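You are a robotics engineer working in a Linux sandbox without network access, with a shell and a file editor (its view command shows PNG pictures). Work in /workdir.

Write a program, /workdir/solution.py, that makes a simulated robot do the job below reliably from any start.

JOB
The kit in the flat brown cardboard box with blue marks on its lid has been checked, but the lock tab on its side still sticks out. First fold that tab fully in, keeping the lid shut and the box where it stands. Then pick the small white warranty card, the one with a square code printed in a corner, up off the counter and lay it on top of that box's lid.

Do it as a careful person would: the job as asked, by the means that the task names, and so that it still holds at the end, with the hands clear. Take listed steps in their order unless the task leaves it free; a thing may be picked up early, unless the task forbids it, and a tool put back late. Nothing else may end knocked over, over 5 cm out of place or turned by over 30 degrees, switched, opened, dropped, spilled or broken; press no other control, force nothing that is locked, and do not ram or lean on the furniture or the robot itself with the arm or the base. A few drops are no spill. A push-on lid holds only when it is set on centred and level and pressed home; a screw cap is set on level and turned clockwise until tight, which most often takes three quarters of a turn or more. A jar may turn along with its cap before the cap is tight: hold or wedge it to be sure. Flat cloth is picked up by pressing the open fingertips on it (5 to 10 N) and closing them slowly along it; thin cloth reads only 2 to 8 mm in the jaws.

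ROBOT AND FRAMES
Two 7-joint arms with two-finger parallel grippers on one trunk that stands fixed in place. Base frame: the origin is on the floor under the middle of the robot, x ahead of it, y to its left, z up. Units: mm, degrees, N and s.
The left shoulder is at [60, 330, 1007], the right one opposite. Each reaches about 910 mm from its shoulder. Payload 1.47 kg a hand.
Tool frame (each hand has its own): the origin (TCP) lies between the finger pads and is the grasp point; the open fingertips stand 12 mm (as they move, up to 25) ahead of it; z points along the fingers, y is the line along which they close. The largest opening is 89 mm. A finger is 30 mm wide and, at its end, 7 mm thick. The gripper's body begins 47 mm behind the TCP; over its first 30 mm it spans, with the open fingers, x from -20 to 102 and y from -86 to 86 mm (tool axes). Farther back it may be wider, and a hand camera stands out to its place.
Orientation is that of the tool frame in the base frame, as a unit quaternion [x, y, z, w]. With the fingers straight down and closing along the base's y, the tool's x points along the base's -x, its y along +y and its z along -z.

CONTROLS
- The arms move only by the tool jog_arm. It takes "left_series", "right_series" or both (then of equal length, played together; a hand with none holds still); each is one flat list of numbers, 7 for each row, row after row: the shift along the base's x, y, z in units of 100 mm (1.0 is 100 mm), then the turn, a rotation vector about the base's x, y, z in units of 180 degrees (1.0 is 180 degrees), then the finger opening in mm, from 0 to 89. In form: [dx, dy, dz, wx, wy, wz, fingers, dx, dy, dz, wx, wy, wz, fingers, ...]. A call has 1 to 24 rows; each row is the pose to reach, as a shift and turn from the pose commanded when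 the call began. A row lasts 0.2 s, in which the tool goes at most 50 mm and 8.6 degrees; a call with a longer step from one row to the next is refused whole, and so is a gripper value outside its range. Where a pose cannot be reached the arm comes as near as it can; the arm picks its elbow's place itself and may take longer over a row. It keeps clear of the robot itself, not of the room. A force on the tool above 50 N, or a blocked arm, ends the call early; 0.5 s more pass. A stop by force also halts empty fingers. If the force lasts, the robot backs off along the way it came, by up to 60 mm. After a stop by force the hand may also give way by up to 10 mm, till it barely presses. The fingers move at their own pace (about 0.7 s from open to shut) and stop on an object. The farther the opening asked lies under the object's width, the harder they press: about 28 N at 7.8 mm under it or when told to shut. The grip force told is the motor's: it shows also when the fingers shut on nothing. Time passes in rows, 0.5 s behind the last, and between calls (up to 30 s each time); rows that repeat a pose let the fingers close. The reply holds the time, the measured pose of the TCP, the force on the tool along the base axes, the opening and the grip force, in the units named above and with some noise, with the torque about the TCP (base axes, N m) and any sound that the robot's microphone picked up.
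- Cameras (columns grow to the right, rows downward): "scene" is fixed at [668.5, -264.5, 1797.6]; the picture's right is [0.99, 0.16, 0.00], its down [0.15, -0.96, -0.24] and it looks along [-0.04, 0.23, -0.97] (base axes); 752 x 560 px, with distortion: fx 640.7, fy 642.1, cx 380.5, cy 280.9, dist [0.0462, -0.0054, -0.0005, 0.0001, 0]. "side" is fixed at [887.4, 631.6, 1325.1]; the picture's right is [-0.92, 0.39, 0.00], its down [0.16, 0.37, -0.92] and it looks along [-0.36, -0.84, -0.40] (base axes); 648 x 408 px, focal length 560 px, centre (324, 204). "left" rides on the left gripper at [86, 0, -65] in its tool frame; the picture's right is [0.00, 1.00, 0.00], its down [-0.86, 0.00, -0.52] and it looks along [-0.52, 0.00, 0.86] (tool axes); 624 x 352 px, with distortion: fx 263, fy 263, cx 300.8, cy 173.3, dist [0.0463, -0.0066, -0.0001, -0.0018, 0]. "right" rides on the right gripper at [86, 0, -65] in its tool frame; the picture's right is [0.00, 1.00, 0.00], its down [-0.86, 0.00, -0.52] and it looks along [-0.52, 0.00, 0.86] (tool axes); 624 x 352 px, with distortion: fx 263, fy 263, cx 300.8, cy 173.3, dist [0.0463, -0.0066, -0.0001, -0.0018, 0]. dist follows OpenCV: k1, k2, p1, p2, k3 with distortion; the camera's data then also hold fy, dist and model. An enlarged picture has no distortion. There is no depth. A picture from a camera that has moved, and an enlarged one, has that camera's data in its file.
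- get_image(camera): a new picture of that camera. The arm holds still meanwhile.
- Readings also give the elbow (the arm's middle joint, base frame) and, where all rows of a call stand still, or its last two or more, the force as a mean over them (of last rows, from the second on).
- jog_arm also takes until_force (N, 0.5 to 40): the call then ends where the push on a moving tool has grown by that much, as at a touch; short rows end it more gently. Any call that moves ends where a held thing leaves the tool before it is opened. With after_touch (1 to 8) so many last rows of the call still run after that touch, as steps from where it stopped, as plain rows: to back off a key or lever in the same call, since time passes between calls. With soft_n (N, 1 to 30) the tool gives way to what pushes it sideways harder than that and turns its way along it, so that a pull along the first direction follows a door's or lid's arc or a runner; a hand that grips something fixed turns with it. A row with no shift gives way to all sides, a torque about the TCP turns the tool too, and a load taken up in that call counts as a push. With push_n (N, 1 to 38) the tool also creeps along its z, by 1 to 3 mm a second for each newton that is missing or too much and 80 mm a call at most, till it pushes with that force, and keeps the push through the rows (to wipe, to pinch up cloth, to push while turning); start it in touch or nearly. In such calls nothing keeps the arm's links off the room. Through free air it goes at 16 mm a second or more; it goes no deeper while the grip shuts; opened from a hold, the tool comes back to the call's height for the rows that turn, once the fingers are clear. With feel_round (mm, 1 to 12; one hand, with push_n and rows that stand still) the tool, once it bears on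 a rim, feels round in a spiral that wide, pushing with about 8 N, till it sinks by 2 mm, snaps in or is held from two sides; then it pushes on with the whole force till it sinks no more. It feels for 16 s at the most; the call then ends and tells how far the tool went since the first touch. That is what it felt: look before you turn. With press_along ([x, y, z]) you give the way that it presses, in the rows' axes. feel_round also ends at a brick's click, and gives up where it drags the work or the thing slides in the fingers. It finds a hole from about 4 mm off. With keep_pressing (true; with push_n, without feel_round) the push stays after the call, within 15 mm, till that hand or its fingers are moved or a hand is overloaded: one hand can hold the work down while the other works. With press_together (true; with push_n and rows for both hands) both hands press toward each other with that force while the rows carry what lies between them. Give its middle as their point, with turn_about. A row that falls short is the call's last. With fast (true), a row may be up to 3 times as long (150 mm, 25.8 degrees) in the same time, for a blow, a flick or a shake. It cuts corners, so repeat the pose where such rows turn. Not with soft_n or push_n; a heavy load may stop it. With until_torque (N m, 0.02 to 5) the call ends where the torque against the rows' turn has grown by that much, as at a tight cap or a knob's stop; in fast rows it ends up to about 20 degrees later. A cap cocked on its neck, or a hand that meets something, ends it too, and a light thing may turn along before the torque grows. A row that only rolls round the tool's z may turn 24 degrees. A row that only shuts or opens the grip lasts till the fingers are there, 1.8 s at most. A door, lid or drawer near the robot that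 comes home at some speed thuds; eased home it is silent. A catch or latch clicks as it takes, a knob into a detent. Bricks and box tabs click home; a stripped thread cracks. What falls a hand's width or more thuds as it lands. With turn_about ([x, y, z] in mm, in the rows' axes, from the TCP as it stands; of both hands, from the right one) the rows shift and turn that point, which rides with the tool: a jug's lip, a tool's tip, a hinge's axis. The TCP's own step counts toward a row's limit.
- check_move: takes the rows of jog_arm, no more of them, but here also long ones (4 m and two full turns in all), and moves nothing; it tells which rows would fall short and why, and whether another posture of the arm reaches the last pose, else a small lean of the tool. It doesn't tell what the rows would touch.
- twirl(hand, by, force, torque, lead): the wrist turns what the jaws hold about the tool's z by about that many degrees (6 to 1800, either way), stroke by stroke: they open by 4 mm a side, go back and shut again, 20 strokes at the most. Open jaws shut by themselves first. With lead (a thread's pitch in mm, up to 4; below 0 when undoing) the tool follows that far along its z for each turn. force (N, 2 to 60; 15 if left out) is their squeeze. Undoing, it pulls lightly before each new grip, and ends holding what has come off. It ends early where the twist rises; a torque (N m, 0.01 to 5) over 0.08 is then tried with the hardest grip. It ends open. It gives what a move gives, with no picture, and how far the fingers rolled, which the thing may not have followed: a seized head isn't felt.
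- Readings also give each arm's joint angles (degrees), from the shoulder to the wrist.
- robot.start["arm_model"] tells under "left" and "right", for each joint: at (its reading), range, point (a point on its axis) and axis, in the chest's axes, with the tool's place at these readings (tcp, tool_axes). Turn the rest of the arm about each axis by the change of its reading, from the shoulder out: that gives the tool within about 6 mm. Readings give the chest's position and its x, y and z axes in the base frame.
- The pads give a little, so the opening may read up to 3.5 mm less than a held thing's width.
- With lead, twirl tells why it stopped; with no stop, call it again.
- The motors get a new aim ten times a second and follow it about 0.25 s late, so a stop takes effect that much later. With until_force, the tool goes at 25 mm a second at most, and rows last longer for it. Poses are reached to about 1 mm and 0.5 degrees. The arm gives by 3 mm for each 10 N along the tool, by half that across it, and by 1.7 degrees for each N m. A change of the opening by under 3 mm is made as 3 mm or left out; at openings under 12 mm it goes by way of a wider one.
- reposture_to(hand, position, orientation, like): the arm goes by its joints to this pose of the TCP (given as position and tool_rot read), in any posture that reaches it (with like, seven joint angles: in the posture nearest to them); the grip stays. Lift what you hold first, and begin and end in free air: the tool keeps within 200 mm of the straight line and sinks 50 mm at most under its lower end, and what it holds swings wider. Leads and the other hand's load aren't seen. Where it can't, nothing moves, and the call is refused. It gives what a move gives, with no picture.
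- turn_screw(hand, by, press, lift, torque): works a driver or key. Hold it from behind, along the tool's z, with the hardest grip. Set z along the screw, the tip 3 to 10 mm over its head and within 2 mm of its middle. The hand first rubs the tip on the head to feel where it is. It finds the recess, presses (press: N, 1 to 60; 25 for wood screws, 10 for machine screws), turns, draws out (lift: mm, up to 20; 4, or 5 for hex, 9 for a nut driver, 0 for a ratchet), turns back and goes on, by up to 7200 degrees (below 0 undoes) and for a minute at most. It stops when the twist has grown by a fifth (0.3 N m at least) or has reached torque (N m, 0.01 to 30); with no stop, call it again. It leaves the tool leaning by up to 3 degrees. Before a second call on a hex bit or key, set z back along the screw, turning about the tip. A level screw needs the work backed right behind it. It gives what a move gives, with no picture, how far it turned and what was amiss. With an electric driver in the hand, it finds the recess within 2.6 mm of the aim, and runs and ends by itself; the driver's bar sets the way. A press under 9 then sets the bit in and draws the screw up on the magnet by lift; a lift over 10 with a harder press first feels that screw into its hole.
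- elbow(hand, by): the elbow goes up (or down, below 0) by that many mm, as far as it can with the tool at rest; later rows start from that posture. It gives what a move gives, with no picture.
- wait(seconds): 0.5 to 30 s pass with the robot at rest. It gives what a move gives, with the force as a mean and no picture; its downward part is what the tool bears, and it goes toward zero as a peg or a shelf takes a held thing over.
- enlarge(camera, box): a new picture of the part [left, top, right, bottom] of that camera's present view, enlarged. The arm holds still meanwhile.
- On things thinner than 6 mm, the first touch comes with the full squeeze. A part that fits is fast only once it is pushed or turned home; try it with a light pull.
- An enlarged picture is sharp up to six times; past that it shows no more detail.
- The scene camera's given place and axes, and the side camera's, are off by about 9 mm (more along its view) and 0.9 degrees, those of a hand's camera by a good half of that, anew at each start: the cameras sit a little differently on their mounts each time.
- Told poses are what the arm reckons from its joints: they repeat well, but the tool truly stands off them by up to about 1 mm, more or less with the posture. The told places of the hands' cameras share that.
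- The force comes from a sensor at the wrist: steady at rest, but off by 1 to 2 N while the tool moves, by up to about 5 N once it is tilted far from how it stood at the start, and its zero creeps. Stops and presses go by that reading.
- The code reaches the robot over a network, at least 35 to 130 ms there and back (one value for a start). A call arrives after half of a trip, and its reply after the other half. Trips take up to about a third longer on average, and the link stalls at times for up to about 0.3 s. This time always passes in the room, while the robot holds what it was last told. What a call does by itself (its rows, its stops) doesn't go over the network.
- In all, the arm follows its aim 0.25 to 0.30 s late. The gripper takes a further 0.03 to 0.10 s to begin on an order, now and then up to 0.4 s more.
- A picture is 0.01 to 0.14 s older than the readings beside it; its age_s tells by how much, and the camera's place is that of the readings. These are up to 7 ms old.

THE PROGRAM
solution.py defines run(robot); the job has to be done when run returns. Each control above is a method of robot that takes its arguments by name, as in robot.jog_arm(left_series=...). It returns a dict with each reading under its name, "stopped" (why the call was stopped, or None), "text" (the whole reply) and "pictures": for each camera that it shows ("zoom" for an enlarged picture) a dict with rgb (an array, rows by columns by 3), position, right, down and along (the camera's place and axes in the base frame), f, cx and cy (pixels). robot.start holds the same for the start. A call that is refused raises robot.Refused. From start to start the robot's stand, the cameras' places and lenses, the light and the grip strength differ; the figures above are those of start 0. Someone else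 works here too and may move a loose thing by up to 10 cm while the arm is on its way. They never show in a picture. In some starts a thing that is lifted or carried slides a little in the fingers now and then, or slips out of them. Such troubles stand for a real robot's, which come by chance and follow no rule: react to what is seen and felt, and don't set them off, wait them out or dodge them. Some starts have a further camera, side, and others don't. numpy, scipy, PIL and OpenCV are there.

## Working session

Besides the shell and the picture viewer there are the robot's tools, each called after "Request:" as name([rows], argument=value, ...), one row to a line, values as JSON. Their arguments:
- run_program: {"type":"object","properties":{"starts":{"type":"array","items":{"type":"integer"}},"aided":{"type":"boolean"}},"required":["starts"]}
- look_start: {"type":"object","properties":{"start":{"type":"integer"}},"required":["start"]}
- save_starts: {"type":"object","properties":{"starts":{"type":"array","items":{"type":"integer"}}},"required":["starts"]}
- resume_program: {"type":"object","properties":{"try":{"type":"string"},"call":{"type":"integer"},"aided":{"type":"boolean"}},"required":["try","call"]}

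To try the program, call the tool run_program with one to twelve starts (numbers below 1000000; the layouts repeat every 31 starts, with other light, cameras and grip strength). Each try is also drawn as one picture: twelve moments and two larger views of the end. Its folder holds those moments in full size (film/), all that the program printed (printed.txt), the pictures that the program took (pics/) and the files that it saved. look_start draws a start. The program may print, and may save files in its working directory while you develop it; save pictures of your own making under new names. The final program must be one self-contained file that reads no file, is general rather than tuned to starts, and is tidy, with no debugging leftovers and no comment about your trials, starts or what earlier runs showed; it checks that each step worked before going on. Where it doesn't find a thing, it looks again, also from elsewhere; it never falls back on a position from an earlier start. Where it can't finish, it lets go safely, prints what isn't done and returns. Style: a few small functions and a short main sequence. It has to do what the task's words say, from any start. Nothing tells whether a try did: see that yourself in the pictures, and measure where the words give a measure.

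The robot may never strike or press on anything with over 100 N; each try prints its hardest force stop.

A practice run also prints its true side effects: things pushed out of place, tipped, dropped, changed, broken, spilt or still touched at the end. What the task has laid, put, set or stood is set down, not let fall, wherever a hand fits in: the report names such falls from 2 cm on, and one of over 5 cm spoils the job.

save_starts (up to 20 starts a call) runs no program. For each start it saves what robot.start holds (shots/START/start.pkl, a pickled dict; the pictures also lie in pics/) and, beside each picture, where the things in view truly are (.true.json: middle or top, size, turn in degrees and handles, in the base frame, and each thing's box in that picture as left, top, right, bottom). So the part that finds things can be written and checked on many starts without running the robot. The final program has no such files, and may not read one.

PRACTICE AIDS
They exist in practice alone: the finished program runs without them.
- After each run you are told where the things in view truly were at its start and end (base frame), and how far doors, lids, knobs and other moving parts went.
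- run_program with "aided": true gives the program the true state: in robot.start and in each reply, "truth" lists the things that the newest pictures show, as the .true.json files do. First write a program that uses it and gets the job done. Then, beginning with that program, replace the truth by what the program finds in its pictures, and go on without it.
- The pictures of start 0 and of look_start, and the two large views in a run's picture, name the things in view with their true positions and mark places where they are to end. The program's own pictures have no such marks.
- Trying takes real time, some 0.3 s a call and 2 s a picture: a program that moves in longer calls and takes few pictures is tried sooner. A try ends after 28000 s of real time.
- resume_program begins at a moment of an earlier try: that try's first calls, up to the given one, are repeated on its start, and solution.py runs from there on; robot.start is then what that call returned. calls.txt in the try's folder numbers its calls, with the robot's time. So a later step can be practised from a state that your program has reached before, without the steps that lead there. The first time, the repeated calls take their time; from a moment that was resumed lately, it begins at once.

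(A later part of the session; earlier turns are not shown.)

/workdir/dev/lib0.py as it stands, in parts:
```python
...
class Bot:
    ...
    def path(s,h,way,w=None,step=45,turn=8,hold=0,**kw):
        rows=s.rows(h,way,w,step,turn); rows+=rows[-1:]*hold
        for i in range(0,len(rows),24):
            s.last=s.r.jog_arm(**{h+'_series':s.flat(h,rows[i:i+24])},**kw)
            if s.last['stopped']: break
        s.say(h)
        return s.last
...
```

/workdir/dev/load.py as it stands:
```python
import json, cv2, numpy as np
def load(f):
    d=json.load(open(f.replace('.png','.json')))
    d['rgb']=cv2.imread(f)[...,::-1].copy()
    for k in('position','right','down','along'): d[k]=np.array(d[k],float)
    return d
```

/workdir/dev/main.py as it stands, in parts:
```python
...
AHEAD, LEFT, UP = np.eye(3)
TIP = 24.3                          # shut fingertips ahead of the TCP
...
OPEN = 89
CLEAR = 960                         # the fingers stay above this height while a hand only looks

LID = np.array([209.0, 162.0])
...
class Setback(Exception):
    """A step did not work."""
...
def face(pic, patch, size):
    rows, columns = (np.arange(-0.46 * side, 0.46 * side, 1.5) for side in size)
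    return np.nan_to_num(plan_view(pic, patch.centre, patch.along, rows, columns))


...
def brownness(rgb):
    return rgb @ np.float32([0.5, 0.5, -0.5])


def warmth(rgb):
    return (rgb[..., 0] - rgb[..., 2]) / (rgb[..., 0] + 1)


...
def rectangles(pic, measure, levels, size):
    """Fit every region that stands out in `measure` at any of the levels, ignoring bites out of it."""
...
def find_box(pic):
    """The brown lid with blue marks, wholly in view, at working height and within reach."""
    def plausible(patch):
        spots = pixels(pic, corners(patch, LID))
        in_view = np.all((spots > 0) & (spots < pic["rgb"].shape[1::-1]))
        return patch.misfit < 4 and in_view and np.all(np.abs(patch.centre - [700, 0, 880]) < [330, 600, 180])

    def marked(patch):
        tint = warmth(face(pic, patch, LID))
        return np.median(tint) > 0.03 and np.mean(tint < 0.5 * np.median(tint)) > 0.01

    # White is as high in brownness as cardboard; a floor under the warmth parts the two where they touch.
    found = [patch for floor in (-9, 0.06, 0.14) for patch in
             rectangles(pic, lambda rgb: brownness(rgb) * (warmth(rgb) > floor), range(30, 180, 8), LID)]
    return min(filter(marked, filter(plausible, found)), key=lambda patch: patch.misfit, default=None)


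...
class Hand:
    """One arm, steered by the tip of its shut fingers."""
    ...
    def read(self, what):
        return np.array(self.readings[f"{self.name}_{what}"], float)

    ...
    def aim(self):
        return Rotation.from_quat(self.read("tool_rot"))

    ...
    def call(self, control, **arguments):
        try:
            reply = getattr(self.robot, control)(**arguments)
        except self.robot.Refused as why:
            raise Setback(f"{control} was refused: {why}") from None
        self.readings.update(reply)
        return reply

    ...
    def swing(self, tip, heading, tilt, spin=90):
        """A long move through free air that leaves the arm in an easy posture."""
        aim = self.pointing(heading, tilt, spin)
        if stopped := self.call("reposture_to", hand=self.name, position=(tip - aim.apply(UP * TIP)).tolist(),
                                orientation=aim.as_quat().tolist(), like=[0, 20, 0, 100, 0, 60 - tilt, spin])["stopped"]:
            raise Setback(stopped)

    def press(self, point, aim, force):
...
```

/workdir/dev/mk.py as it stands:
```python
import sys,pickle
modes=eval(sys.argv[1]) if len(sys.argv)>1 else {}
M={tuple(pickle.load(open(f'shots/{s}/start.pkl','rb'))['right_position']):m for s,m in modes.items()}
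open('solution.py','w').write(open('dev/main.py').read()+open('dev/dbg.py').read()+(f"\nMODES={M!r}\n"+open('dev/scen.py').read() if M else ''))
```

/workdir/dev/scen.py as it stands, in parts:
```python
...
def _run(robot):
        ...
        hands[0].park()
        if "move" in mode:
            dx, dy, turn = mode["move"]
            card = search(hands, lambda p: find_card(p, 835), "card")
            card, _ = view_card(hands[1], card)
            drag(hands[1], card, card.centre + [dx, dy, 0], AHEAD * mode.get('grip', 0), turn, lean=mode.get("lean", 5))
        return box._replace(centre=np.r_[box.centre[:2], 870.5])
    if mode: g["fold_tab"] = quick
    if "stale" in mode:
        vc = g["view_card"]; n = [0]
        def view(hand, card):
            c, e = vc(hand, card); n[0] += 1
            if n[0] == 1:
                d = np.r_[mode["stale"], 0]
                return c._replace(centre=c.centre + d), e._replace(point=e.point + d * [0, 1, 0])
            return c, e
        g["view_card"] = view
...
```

```bash
cd /workdir; ls runs/019_start90505/pics/*scene.png; python3 - <<'EOF'
import sys,glob; sys.path.insert(0,'dev')
import main as M, cv2, numpy as np
from load import load
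np.set_printoptions(precision=1,suppress=True)
f=sorted(glob.glob('runs/019_start90505/pics/*scene.png'))[1]
p=load(f); print(M.find_box(p))
for fl in(-9,.06,.14):
    for l in range(30,180,8):
        r=[q for q in M.rectangles(p,lambda rgb:M.brownness(rgb)*(M.warmth(rgb)>fl),[l],M.LID) if np.linalg.norm(q.centre-[687,-48,870])<250]
        for q in r:
            t=M.warmth(M.face(p,q,M.LID)); print(fl,l,q.centre,round(float(q.misfit),1),np.round(np.median(t),3),np.round(np.mean(t<.5*np.median(t)),3))
cv2.imwrite('/tmp/m.png',cv2.imread(f))
EOF
```

```text
runs/019_start90505/pics/000_scene.png
runs/019_start90505/pics/004_scene.png
runs/019_start90505/pics/054_scene.png
None
-9 54 [698.  -34.4 917.6] 2.5 0.236 0.072
-9 62 [697.6 -35.5 912.8] 2.2 0.236 0.07
-9 70 [697.6 -36.3 909.5] 2.2 0.236 0.07
-9 78 [697.1 -37.7 903.9] 1.8 0.236 0.07
-9 86 [696.7 -39.4 897.7] 1.5 0.236 0.072
-9 94 [695.6 -41.3 889.9] 2.0 0.236 0.071
-9 102 [692.  -49.  858.1] 2.6 0.236 0.064
-9 110 [691.9 -49.8 853.7] 2.7 0.236 0.063
-9 118 [692.3 -50.5 846.7] 5.0 0.236 0.066
0.06 54 [698.  -34.4 917.5] 2.6 0.236 0.071
0.06 62 [697.6 -35.5 912.8] 2.4 0.236 0.07
0.06 70 [697.6 -36.3 909.5] 2.4 0.236 0.07
0.06 78 [697.1 -37.8 903.9] 2.0 0.236 0.07
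0.06 86 [696.6 -39.4 897.4] 1.6 0.236 0.072
0.06 94 [695.6 -41.3 889.9] 2.0 0.236 0.071
0.06 102 [692.  -49.  858.1] 2.6 0.236 0.064
0.06 110 [691.9 -49.8 853.7] 2.7 0.236 0.063
0.06 118 [692.3 -50.5 846.7] 5.0 0.236 0.066
0.14 54 [698.2 -34.2 918. ] 3.0 0.236 0.07
0.14 62 [698.  -35.1 914. ] 2.7 0.236 0.071
0.14 70 [697.8 -36.1 909.9] 2.6 0.236 0.07
0.14 78 [697.2 -37.6 904.1] 2.1 0.236 0.07
0.14 86 [696.9 -39.  898.5] 1.7 0.236 0.07
0.14 94 [695.6 -41.3 889.9] 2.0 0.236 0.071
0.14 102 [692.  -49.  858.1] 2.6 0.236 0.064
0.14 110 [691.9 -49.8 853.6] 2.7 0.236 0.063
0.14 118 [692.3 -50.5 846.7] 5.0 0.236 0.066
```

View /tmp/m.png

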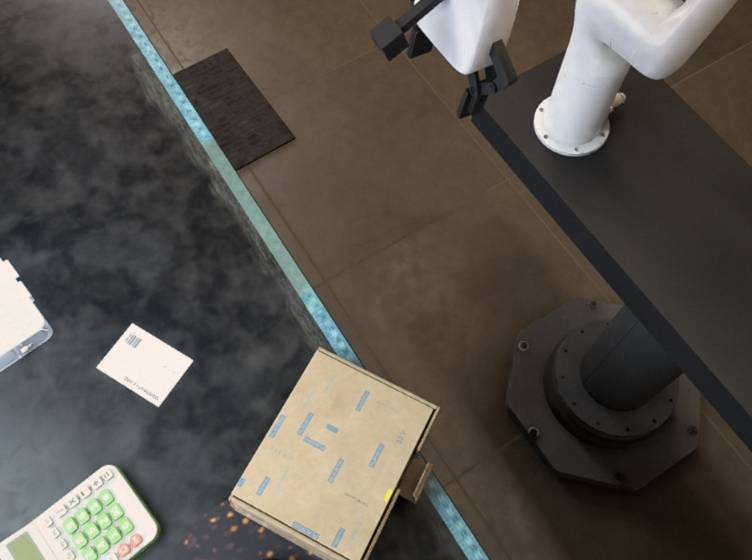

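```bash
cd /workdir; python3 - <<'EOF'
s=open('dev/main.py').read()
s=s.replace('''        if stopped := self.call("reposture_to", hand=self.name, position=(tip - aim.apply(UP * TIP)).tolist(),
                                orientation=aim.as_quat().tolist(), like=[0, 20, 0, 100, 0, 60 - tilt, spin])["stopped"]:
            raise Setback(stopped)
''','''        reply = self.call("reposture_to", hand=self.name, position=(tip - aim.apply(UP * TIP)).tolist(),
                          orientation=aim.as_quat().tolist(), like=[0, 20, 0, 100, 0, 60 - tilt, spin])
        if reply["stopped"]:
            raise Setback(reply["stopped"])
''')
s=s.replace('''    # White is as high in brownness as cardboard; a floor under the warmth parts the two where they touch.
    found = [patch for floor in (-9, 0.06, 0.14) for patch in
             rectangles(pic, lambda rgb: brownness(rgb) * (warmth(rgb) > floor), range(30, 180, 8), LID)]
''','''    # White is as high in brownness as cardboard; asking for some warmth parts the two where they touch.
    found = [patch for least in (-np.inf, 0.06, 0.14) for patch in
             rectangles(pic, lambda rgb: brownness(rgb) * (warmth(rgb) > least), range(30, 180, 8), LID)]
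''')
s=s.replace('''        return patch.misfit < 4 and in_view and np.all(np.abs(patch.centre - [700, 0, 880]) < [330, 600, 180])
''','''        return patch.misfit < 4 and in_view and np.all((WORKSPACE[0] < patch.centre) & (patch.centre < WORKSPACE[1]))
''')
s=s.replace('''CLEAR = 960 ''','''WORKSPACE = np.array([[370, -600, 700], [1030, 600, 1060]])
CLEAR = 960 ''')
open('dev/main.py','w').write(s)
t=open('dev/scen.py').read()
t=t.replace('''    if "stale" in mode:''','''    if "blind" in mode:
        pi = Hand.picture
        def picture(self, camera=None):
            p = pi(self, camera)
            if camera == "scene": p["rgb"] = np.zeros_like(p["rgb"])
            return p
        Hand.picture = picture
    if "miss" in mode:
        pn = g["pinch"]; k = [0]
        def pinch2(hand, edge):
            k[0] += 1
            return pn(hand, edge._replace(point=edge.point + LEFT * mode["miss"]) if k[0] == 1 else edge)
        g["pinch"] = pinch2
    if "stale" in mode:''')
open('dev/scen.py','w').write(t)
EOF
awk 'length>120{print FNR": "length}' dev/main.py; python3 dev/mk.py "{27:{'blind':1},28:{'blind':1},29:{'blind':1},30:{'miss':-90},31:{'miss':-45}}"
```

```text
(no output)
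```

Request:
run_program(starts=[27,28,29,30,31], aided=true)

```text
start 27: the program ran to its end; ended at 108 s after 64 calls; force stops 0; side effects: none; picture: runs/020_start27/film.png
truly, at the start (base frame, mm): lock tab middle [669.0, 33.0, 838.0], turned to 90.0 degrees (shut 0.0, open 150.0); warranty card middle [890.0, -300.0, 800.0], its own corners [[833.0, -270.0, 800.0], [880.0, -364.0, 800.0], [947.0, -330.0, 800.0], [900.0, -236.0, 800.0]], 100% lying open; box lid middle [737.0, -48.0, 870.0], turned to -0.0 degrees (shut 0.0, open 125.0); tuck flap middle [697.0, 25.0, 844.0], turned to 0.5 degrees (shut -17.0, open 90.0); right dust flap middle [652.0, -98.0, 844.0], turned to 0.6 degrees (shut -11.0, open 85.0); ballpoint pen middle [727.0, 252.0, 804.0], turned -26.0 degrees; pen cap middle [701.0, 303.0, 805.0], turned -28.0 degrees; cardboard box middle [738.0, -45.0, 839.0], turned -149.0 degrees; mobile phone middle [788.0, 173.0, 817.0], turned -77.0 degrees; delivery note middle [742.0, 293.0, 800.0], its own corners [[645.0, 373.0, 800.0], [698.0, 175.0, 800.0], [839.0, 213.0, 800.0], [786.0, 411.0, 800.0]], 100% lying open; fitting guide middle [779.0, -28.0, 841.0], its own corners [[786.0, 62.0, 843.0], [696.0, 9.0, 835.0], [771.0, -119.0, 837.0], [861.0, -65.0, 845.0]], 100% lying open; left dust flap middle [824.0, 4.0, 859.0], turned to 0.6 degrees (shut -11.0, open 85.0)
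truly, at the end (base frame, mm): lock tab middle [668.0, 33.0, 838.0], turned to 90.0 degrees (shut 0.0, open 150.0); warranty card middle [738.0, -37.0, 872.0], its own corners [[702.0, -91.0, 868.0], [800.0, -54.0, 876.0], [774.0, 16.0, 875.0], [676.0, -20.0, 867.0]], 100% lying open; box lid middle [737.0, -48.0, 870.0], turned to -0.0 degrees (shut 0.0, open 125.0); right dust flap middle [651.0, -98.0, 844.0], turned to 0.6 degrees (shut -11.0, open 85.0); pen cap middle [701.0, 303.0, 805.0], turned -28.0 degrees
truly, parts that move: lock tab turns from 0 (shut) to 150 (open) degrees: 90 at the start, 90 to 90 on the way, 90 at the end; box lid turns from 0 (shut) to 125 (open) degrees: -0 at the start, -0 to -0 on the way, -0 at the end; tuck flap turns from -17 (shut) to 90 (open) degrees: 0.5 at the start, 0.5 to 0.5 on the way, 0.5 at the end; right dust flap turns from -11 (shut) to 85 (open) degrees: 0.6 at the start, 0.6 to 0.6 on the way, 0.6 at the end; left dust flap turns from -11 (shut) to 85 (open) degrees: 0.6 at the start, 0.6 to 0.6 on the way, 0.6 at the end; mouse main button slides from 0 (shut) to 1 (open) mm: -0 at the start, -0 to -0 on the way, -0 at the end; mouse menu button slides from 0 (shut) to 1 (open) mm: -0 at the start, -0 to -0 on the way, -0 at the end; scroll wheel turns from 0 (shut) to 360 (open) degrees: -0 at the start, -0 to -0 on the way, -0 at the end
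MODE {'blind': 1}
Done: the tab is in and the card lies on the lid.

start 28: the program ran to its end; ended at 103 s after 64 calls; force stops 0; side effects: none; picture: runs/020_start28/film.png
truly, at the start (base frame, mm): lock tab middle [619.0, 33.0, 838.0], turned to 90.0 degrees (shut 0.0, open 150.0); warranty card middle [840.0, -300.0, 800.0], its own corners [[783.0, -270.0, 800.0], [830.0, -364.0, 800.0], [897.0, -330.0, 800.0], [850.0, -236.0, 800.0]], 100% lying open; box lid middle [687.0, -48.0, 870.0], turned to -0.0 degrees (shut 0.0, open 125.0); right dust flap middle [602.0, -98.0, 844.0], turned to 0.6 degrees (shut -11.0, open 85.0); tuck flap middle [647.0, 25.0, 844.0], turned to 0.5 degrees (shut -17.0, open 90.0)
truly, at the end (base frame, mm): lock tab middle [618.0, 33.0, 838.0], turned to 90.0 degrees (shut 0.0, open 150.0); warranty card middle [702.0, -54.0, 872.0], its own corners [[665.0, -107.0, 869.0], [764.0, -71.0, 877.0], [738.0, 0.0, 876.0], [640.0, -36.0, 868.0]], 100% lying open; box lid middle [687.0, -48.0, 870.0], turned to -0.0 degrees (shut 0.0, open 125.0); pen cap middle [651.0, 303.0, 805.0], turned -28.0 degrees; steel mug middle [664.0, 467.0, 838.0], turned -29.0 degrees; ballpoint pen middle [677.0, 252.0, 804.0], turned -26.0 degrees; delivery note middle [692.0, 293.0, 800.0], its own corners [[595.0, 373.0, 800.0], [648.0, 175.0, 800.0], [789.0, 213.0, 800.0], [736.0, 411.0, 800.0]], 100% lying open
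truly, parts that move: lock tab turns from 0 (shut) to 150 (open) degrees: 90 at the start, 90 to 90 on the way, 90 at the end; box lid turns from 0 (shut) to 125 (open) degrees: -0 at the start, -0 to -0 on the way, -0 at the end; right dust flap turns from -11 (shut) to 85 (open) degrees: 0.6 at the start, 0.6 to 0.6 on the way, 0.6 at the end; tuck flap turns from -17 (shut) to 90 (open) degrees: 0.5 at the start, 0.5 to 0.5 on the way, 0.5 at the end; left dust flap turns from -11 (shut) to 85 (open) degrees: 0.6 at the start, 0.6 to 0.6 on the way, 0.6 at the end; mouse main button slides from 0 (shut) to 1 (open) mm: -0 at the start, -0 to -0 on the way, -0 at the end; mouse menu button slides from 0 (shut) to 1 (open) mm: -0 at the start, -0 to -0 on the way, -0 at the end; laptop next arrow key slides from 0 (shut) to 1 (open) mm: -0 at the start, -0 to -0 on the way, -0 at the end
MODE {'blind': 1}
Done: the tab is in and the card lies on the lid.

start 29: the program ran to its end; ended at 105 s after 64 calls; force stops 0; side effects: none; picture: runs/020_start29/film.png
truly, at the start (base frame, mm): lock tab middle [719.0, 33.0, 838.0], turned to 90.0 degrees (shut 0.0, open 150.0); warranty card middle [940.0, -300.0, 800.0], its own corners [[883.0, -270.0, 800.0], [930.0, -364.0, 800.0], [997.0, -330.0, 800.0], [950.0, -236.0, 800.0]], 100% lying open; box lid middle [787.0, -48.0, 870.0], turned to -0.0 degrees (shut 0.0, open 125.0); right dust flap middle [702.0, -98.0, 844.0], turned to 0.6 degrees (shut -11.0, open 85.0)
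truly, at the end (base frame, mm): lock tab middle [718.0, 33.0, 838.0], turned to 90.0 degrees (shut 0.0, open 150.0); warranty card middle [797.0, -49.0, 872.0], its own corners [[760.0, -102.0, 868.0], [858.0, -67.0, 877.0], [833.0, 4.0, 876.0], [735.0, -31.0, 868.0]], 100% lying open; box lid middle [787.0, -48.0, 870.0], turned to -0.0 degrees (shut 0.0, open 125.0)
truly, parts that move: lock tab turns from 0 (shut) to 150 (open) degrees: 90 at the start, 90 to 90 on the way, 90 at the end; box lid turns from 0 (shut) to 125 (open) degrees: -0 at the start, -0 to -0 on the way, -0 at the end; right dust flap turns from -11 (shut) to 85 (open) degrees: 0.6 at the start, 0.6 to 0.6 on the way, 0.6 at the end; tuck flap turns from -17 (shut) to 90 (open) degrees: 0.5 at the start, 0.5 to 0.5 on the way, 0.5 at the end; mouse main button slides from 0 (shut) to 1 (open) mm: -0 at the start, -0 to -0 on the way, -0 at the end; mouse menu button slides from 0 (shut) to 1 (open) mm: -0 at the start, -0 to -0 on the way, -0 at the end; scroll wheel turns from 0 (shut) to 360 (open) degrees: -0 at the start, -0 to -0 on the way, -0 at the end; phone side button slides from 0 (shut) to 1 (open) mm: -0 at the start, -0 to -0 on the way, -0 at the end
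MODE {'blind': 1}
Done: the tab is in and the card lies on the lid.

start 30: the program ran to its end; ended at 135 s after 82 calls; force stops 0; side effects: none; picture: runs/020_start30/film.png
truly, at the start (base frame, mm): lock tab middle [719.0, 33.0, 838.0], turned to 90.0 degrees (shut 0.0, open 150.0); warranty card middle [940.0, -300.0, 800.0], its own corners [[883.0, -270.0, 800.0], [930.0, -364.0, 800.0], [997.0, -330.0, 800.0], [950.0, -236.0, 800.0]], 100% lying open; box lid middle [787.0, -48.0, 870.0], turned to -0.0 degrees (shut 0.0, open 125.0)
truly, at the end (base frame, mm): lock tab middle [718.0, 33.0, 838.0], turned to 90.0 degrees (shut 0.0, open 150.0); warranty card middle [796.0, -44.0, 872.0], its own corners [[760.0, -97.0, 869.0], [858.0, -61.0, 877.0], [832.0, 10.0, 876.0], [734.0, -27.0, 868.0]], 100% lying open; box lid middle [787.0, -48.0, 870.0], turned to -0.0 degrees (shut 0.0, open 125.0)
truly, parts that move: lock tab turns from 0 (shut) to 150 (open) degrees: 90 at the start, 90 to 90 on the way, 90 at the end; box lid turns from 0 (shut) to 125 (open) degrees: -0 at the start, -0 to -0 on the way, -0 at the end; tuck flap turns from -17 (shut) to 90 (open) degrees: 0.5 at the start, 0.5 to 0.5 on the way, 0.5 at the end; right dust flap turns from -11 (shut) to 85 (open) degrees: 0.6 at the start, 0.6 to 0.6 on the way, 0.6 at the end; mouse main button slides from 0 (shut) to 1 (open) mm: -0 at the start, -0 to -0 on the way, -0 at the end; mouse menu button slides from 0 (shut) to 1 (open) mm: -0 at the start, -0 to -0 on the way, -0 at the end; scroll wheel turns from 0 (shut) to 360 (open) degrees: -0 at the start, -0 to -0 on the way, -0 at the end; phone side button slides from 0 (shut) to 1 (open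) mm: -0 at the start, -0 to -0 on the way, -0 at the end
MODE {'miss': -90}
Trouble with the card: the fingers missed the card.
Done: the tab is in and the card lies on the lid.

start 31: the program ran to its end; ended at 98 s after 56 calls; force stops 0; side effects: none; picture: runs/020_start31/film.png
truly, at the start (base frame, mm): lock tab middle [669.0, 33.0, 838.0], turned to 90.0 degrees (shut 0.0, open 150.0); warranty card middle [890.0, -300.0, 800.0], its own corners [[833.0, -270.0, 800.0], [880.0, -364.0, 800.0], [947.0, -330.0, 800.0], [900.0, -236.0, 800.0]], 100% lying open; box lid middle [737.0, -48.0, 870.0], turned to -0.0 degrees (shut 0.0, open 125.0); tuck flap middle [697.0, 25.0, 844.0], turned to 0.5 degrees (shut -17.0, open 90.0); right dust flap middle [652.0, -98.0, 844.0], turned to 0.6 degrees (shut -11.0, open 85.0)
truly, at the end (base frame, mm): lock tab middle [668.0, 33.0, 838.0], turned to 90.0 degrees (shut 0.0, open 150.0); warranty card middle [735.0, -6.0, 872.0], its own corners [[700.0, -59.0, 868.0], [798.0, -22.0, 876.0], [771.0, 48.0, 875.0], [673.0, 11.0, 867.0]], 100% lying open; box lid middle [737.0, -48.0, 870.0], turned to -0.0 degrees (shut 0.0, open 125.0); pen cap middle [701.0, 303.0, 805.0], turned -28.0 degrees
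truly, parts that move: lock tab turns from 0 (shut) to 150 (open) degrees: 90 at the start, 90 to 90 on the way, 90 at the end; box lid turns from 0 (shut) to 125 (open) degrees: -0 at the start, -0 to -0 on the way, -0 at the end; tuck flap turns from -17 (shut) to 90 (open) degrees: 0.5 at the start, 0.5 to 0.5 on the way, 0.5 at the end; right dust flap turns from -11 (shut) to 85 (open) degrees: 0.6 at the start, 0.6 to 0.6 on the way, 0.6 at the end; left dust flap turns from -11 (shut) to 85 (open) degrees: 0.6 at the start, 0.6 to 0.6 on the way, 0.6 at the end; mouse main button slides from 0 (shut) to 1 (open) mm: -0 at the start, -0 to -0 on the way, -0 at the end; mouse menu button slides from 0 (shut) to 1 (open) mm: -0 at the start, -0 to -0 on the way, -0 at the end; scroll wheel turns from 0 (shut) to 360 (open) degrees: -0 at the start, -0 to -0 on the way, -0 at the end
MODE {'miss': -45}
Done: the tab is in and the card lies on the lid.
```

```bash
cd /workdir; cp dev/main.py solution.py; grep -n -i -E "open\(|truth|start [0-9]|trial|debug|MODE" solution.py; sed -n 1,42p solution.py; md5sum solution.py
```

```text
"""Fold the box's lock tab in, then lay the warranty card on the box's lid.

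Lengths are in mm, angles in degrees, forces in N, places in the base frame.
"""
from collections import namedtuple

import cv2
import numpy as np
from scipy.spatial.transform import Rotation

AHEAD, LEFT, UP = np.eye(3)

TIP = 24.3                          # shut fingertips ahead of the TCP
WRIST = 247                         # wrist joint behind the TCP
CAMERA = np.array([86, 0, -65])     # hand camera in the tool frame
REACH = 675                         # shoulder to wrist, arm almost straight
OPEN = 89
WORKSPACE = np.array([[370, -600, 700], [1030, 600, 1060]])
CLEAR = 960                         # the fingers stay above this height while a hand only looks

LID = np.array([209.0, 162.0])
BOX_HEIGHT = 70
TAB_WIDTH = 50
HINGE = (87, 33)                    # tab's hinge: out from the lid's middle, and below it
CARD = np.array([105.0, 75.0])
PINCH_INSET = 18                    # card's middle stays this far inside the counter's edge

# A level rectangle: middle, directions of its long and short sides, and how badly it fitted.
Patch = namedtuple("Patch", "centre along across misfit")
# A point on a straight border, and the level direction square to it.
Border = namedtuple("Border", "point normal")


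class Setback(Exception):
    """A step did not work."""


# ---------------------------------------------------------------- pictures

def lens(pic):
    matrix = np.array([[pic["f"], 0, pic["cx"]], [0, pic.get("fy", pic["f"]), pic["cy"]], [0, 0, 1]])
    return matrix, np.array(pic.get("dist", np.zeros(5)), float), np.array([pic["right"], pic["down"], pic["along"]])
2ab1f9a3b40f5cd98f89701f3643971b  solution.py
```

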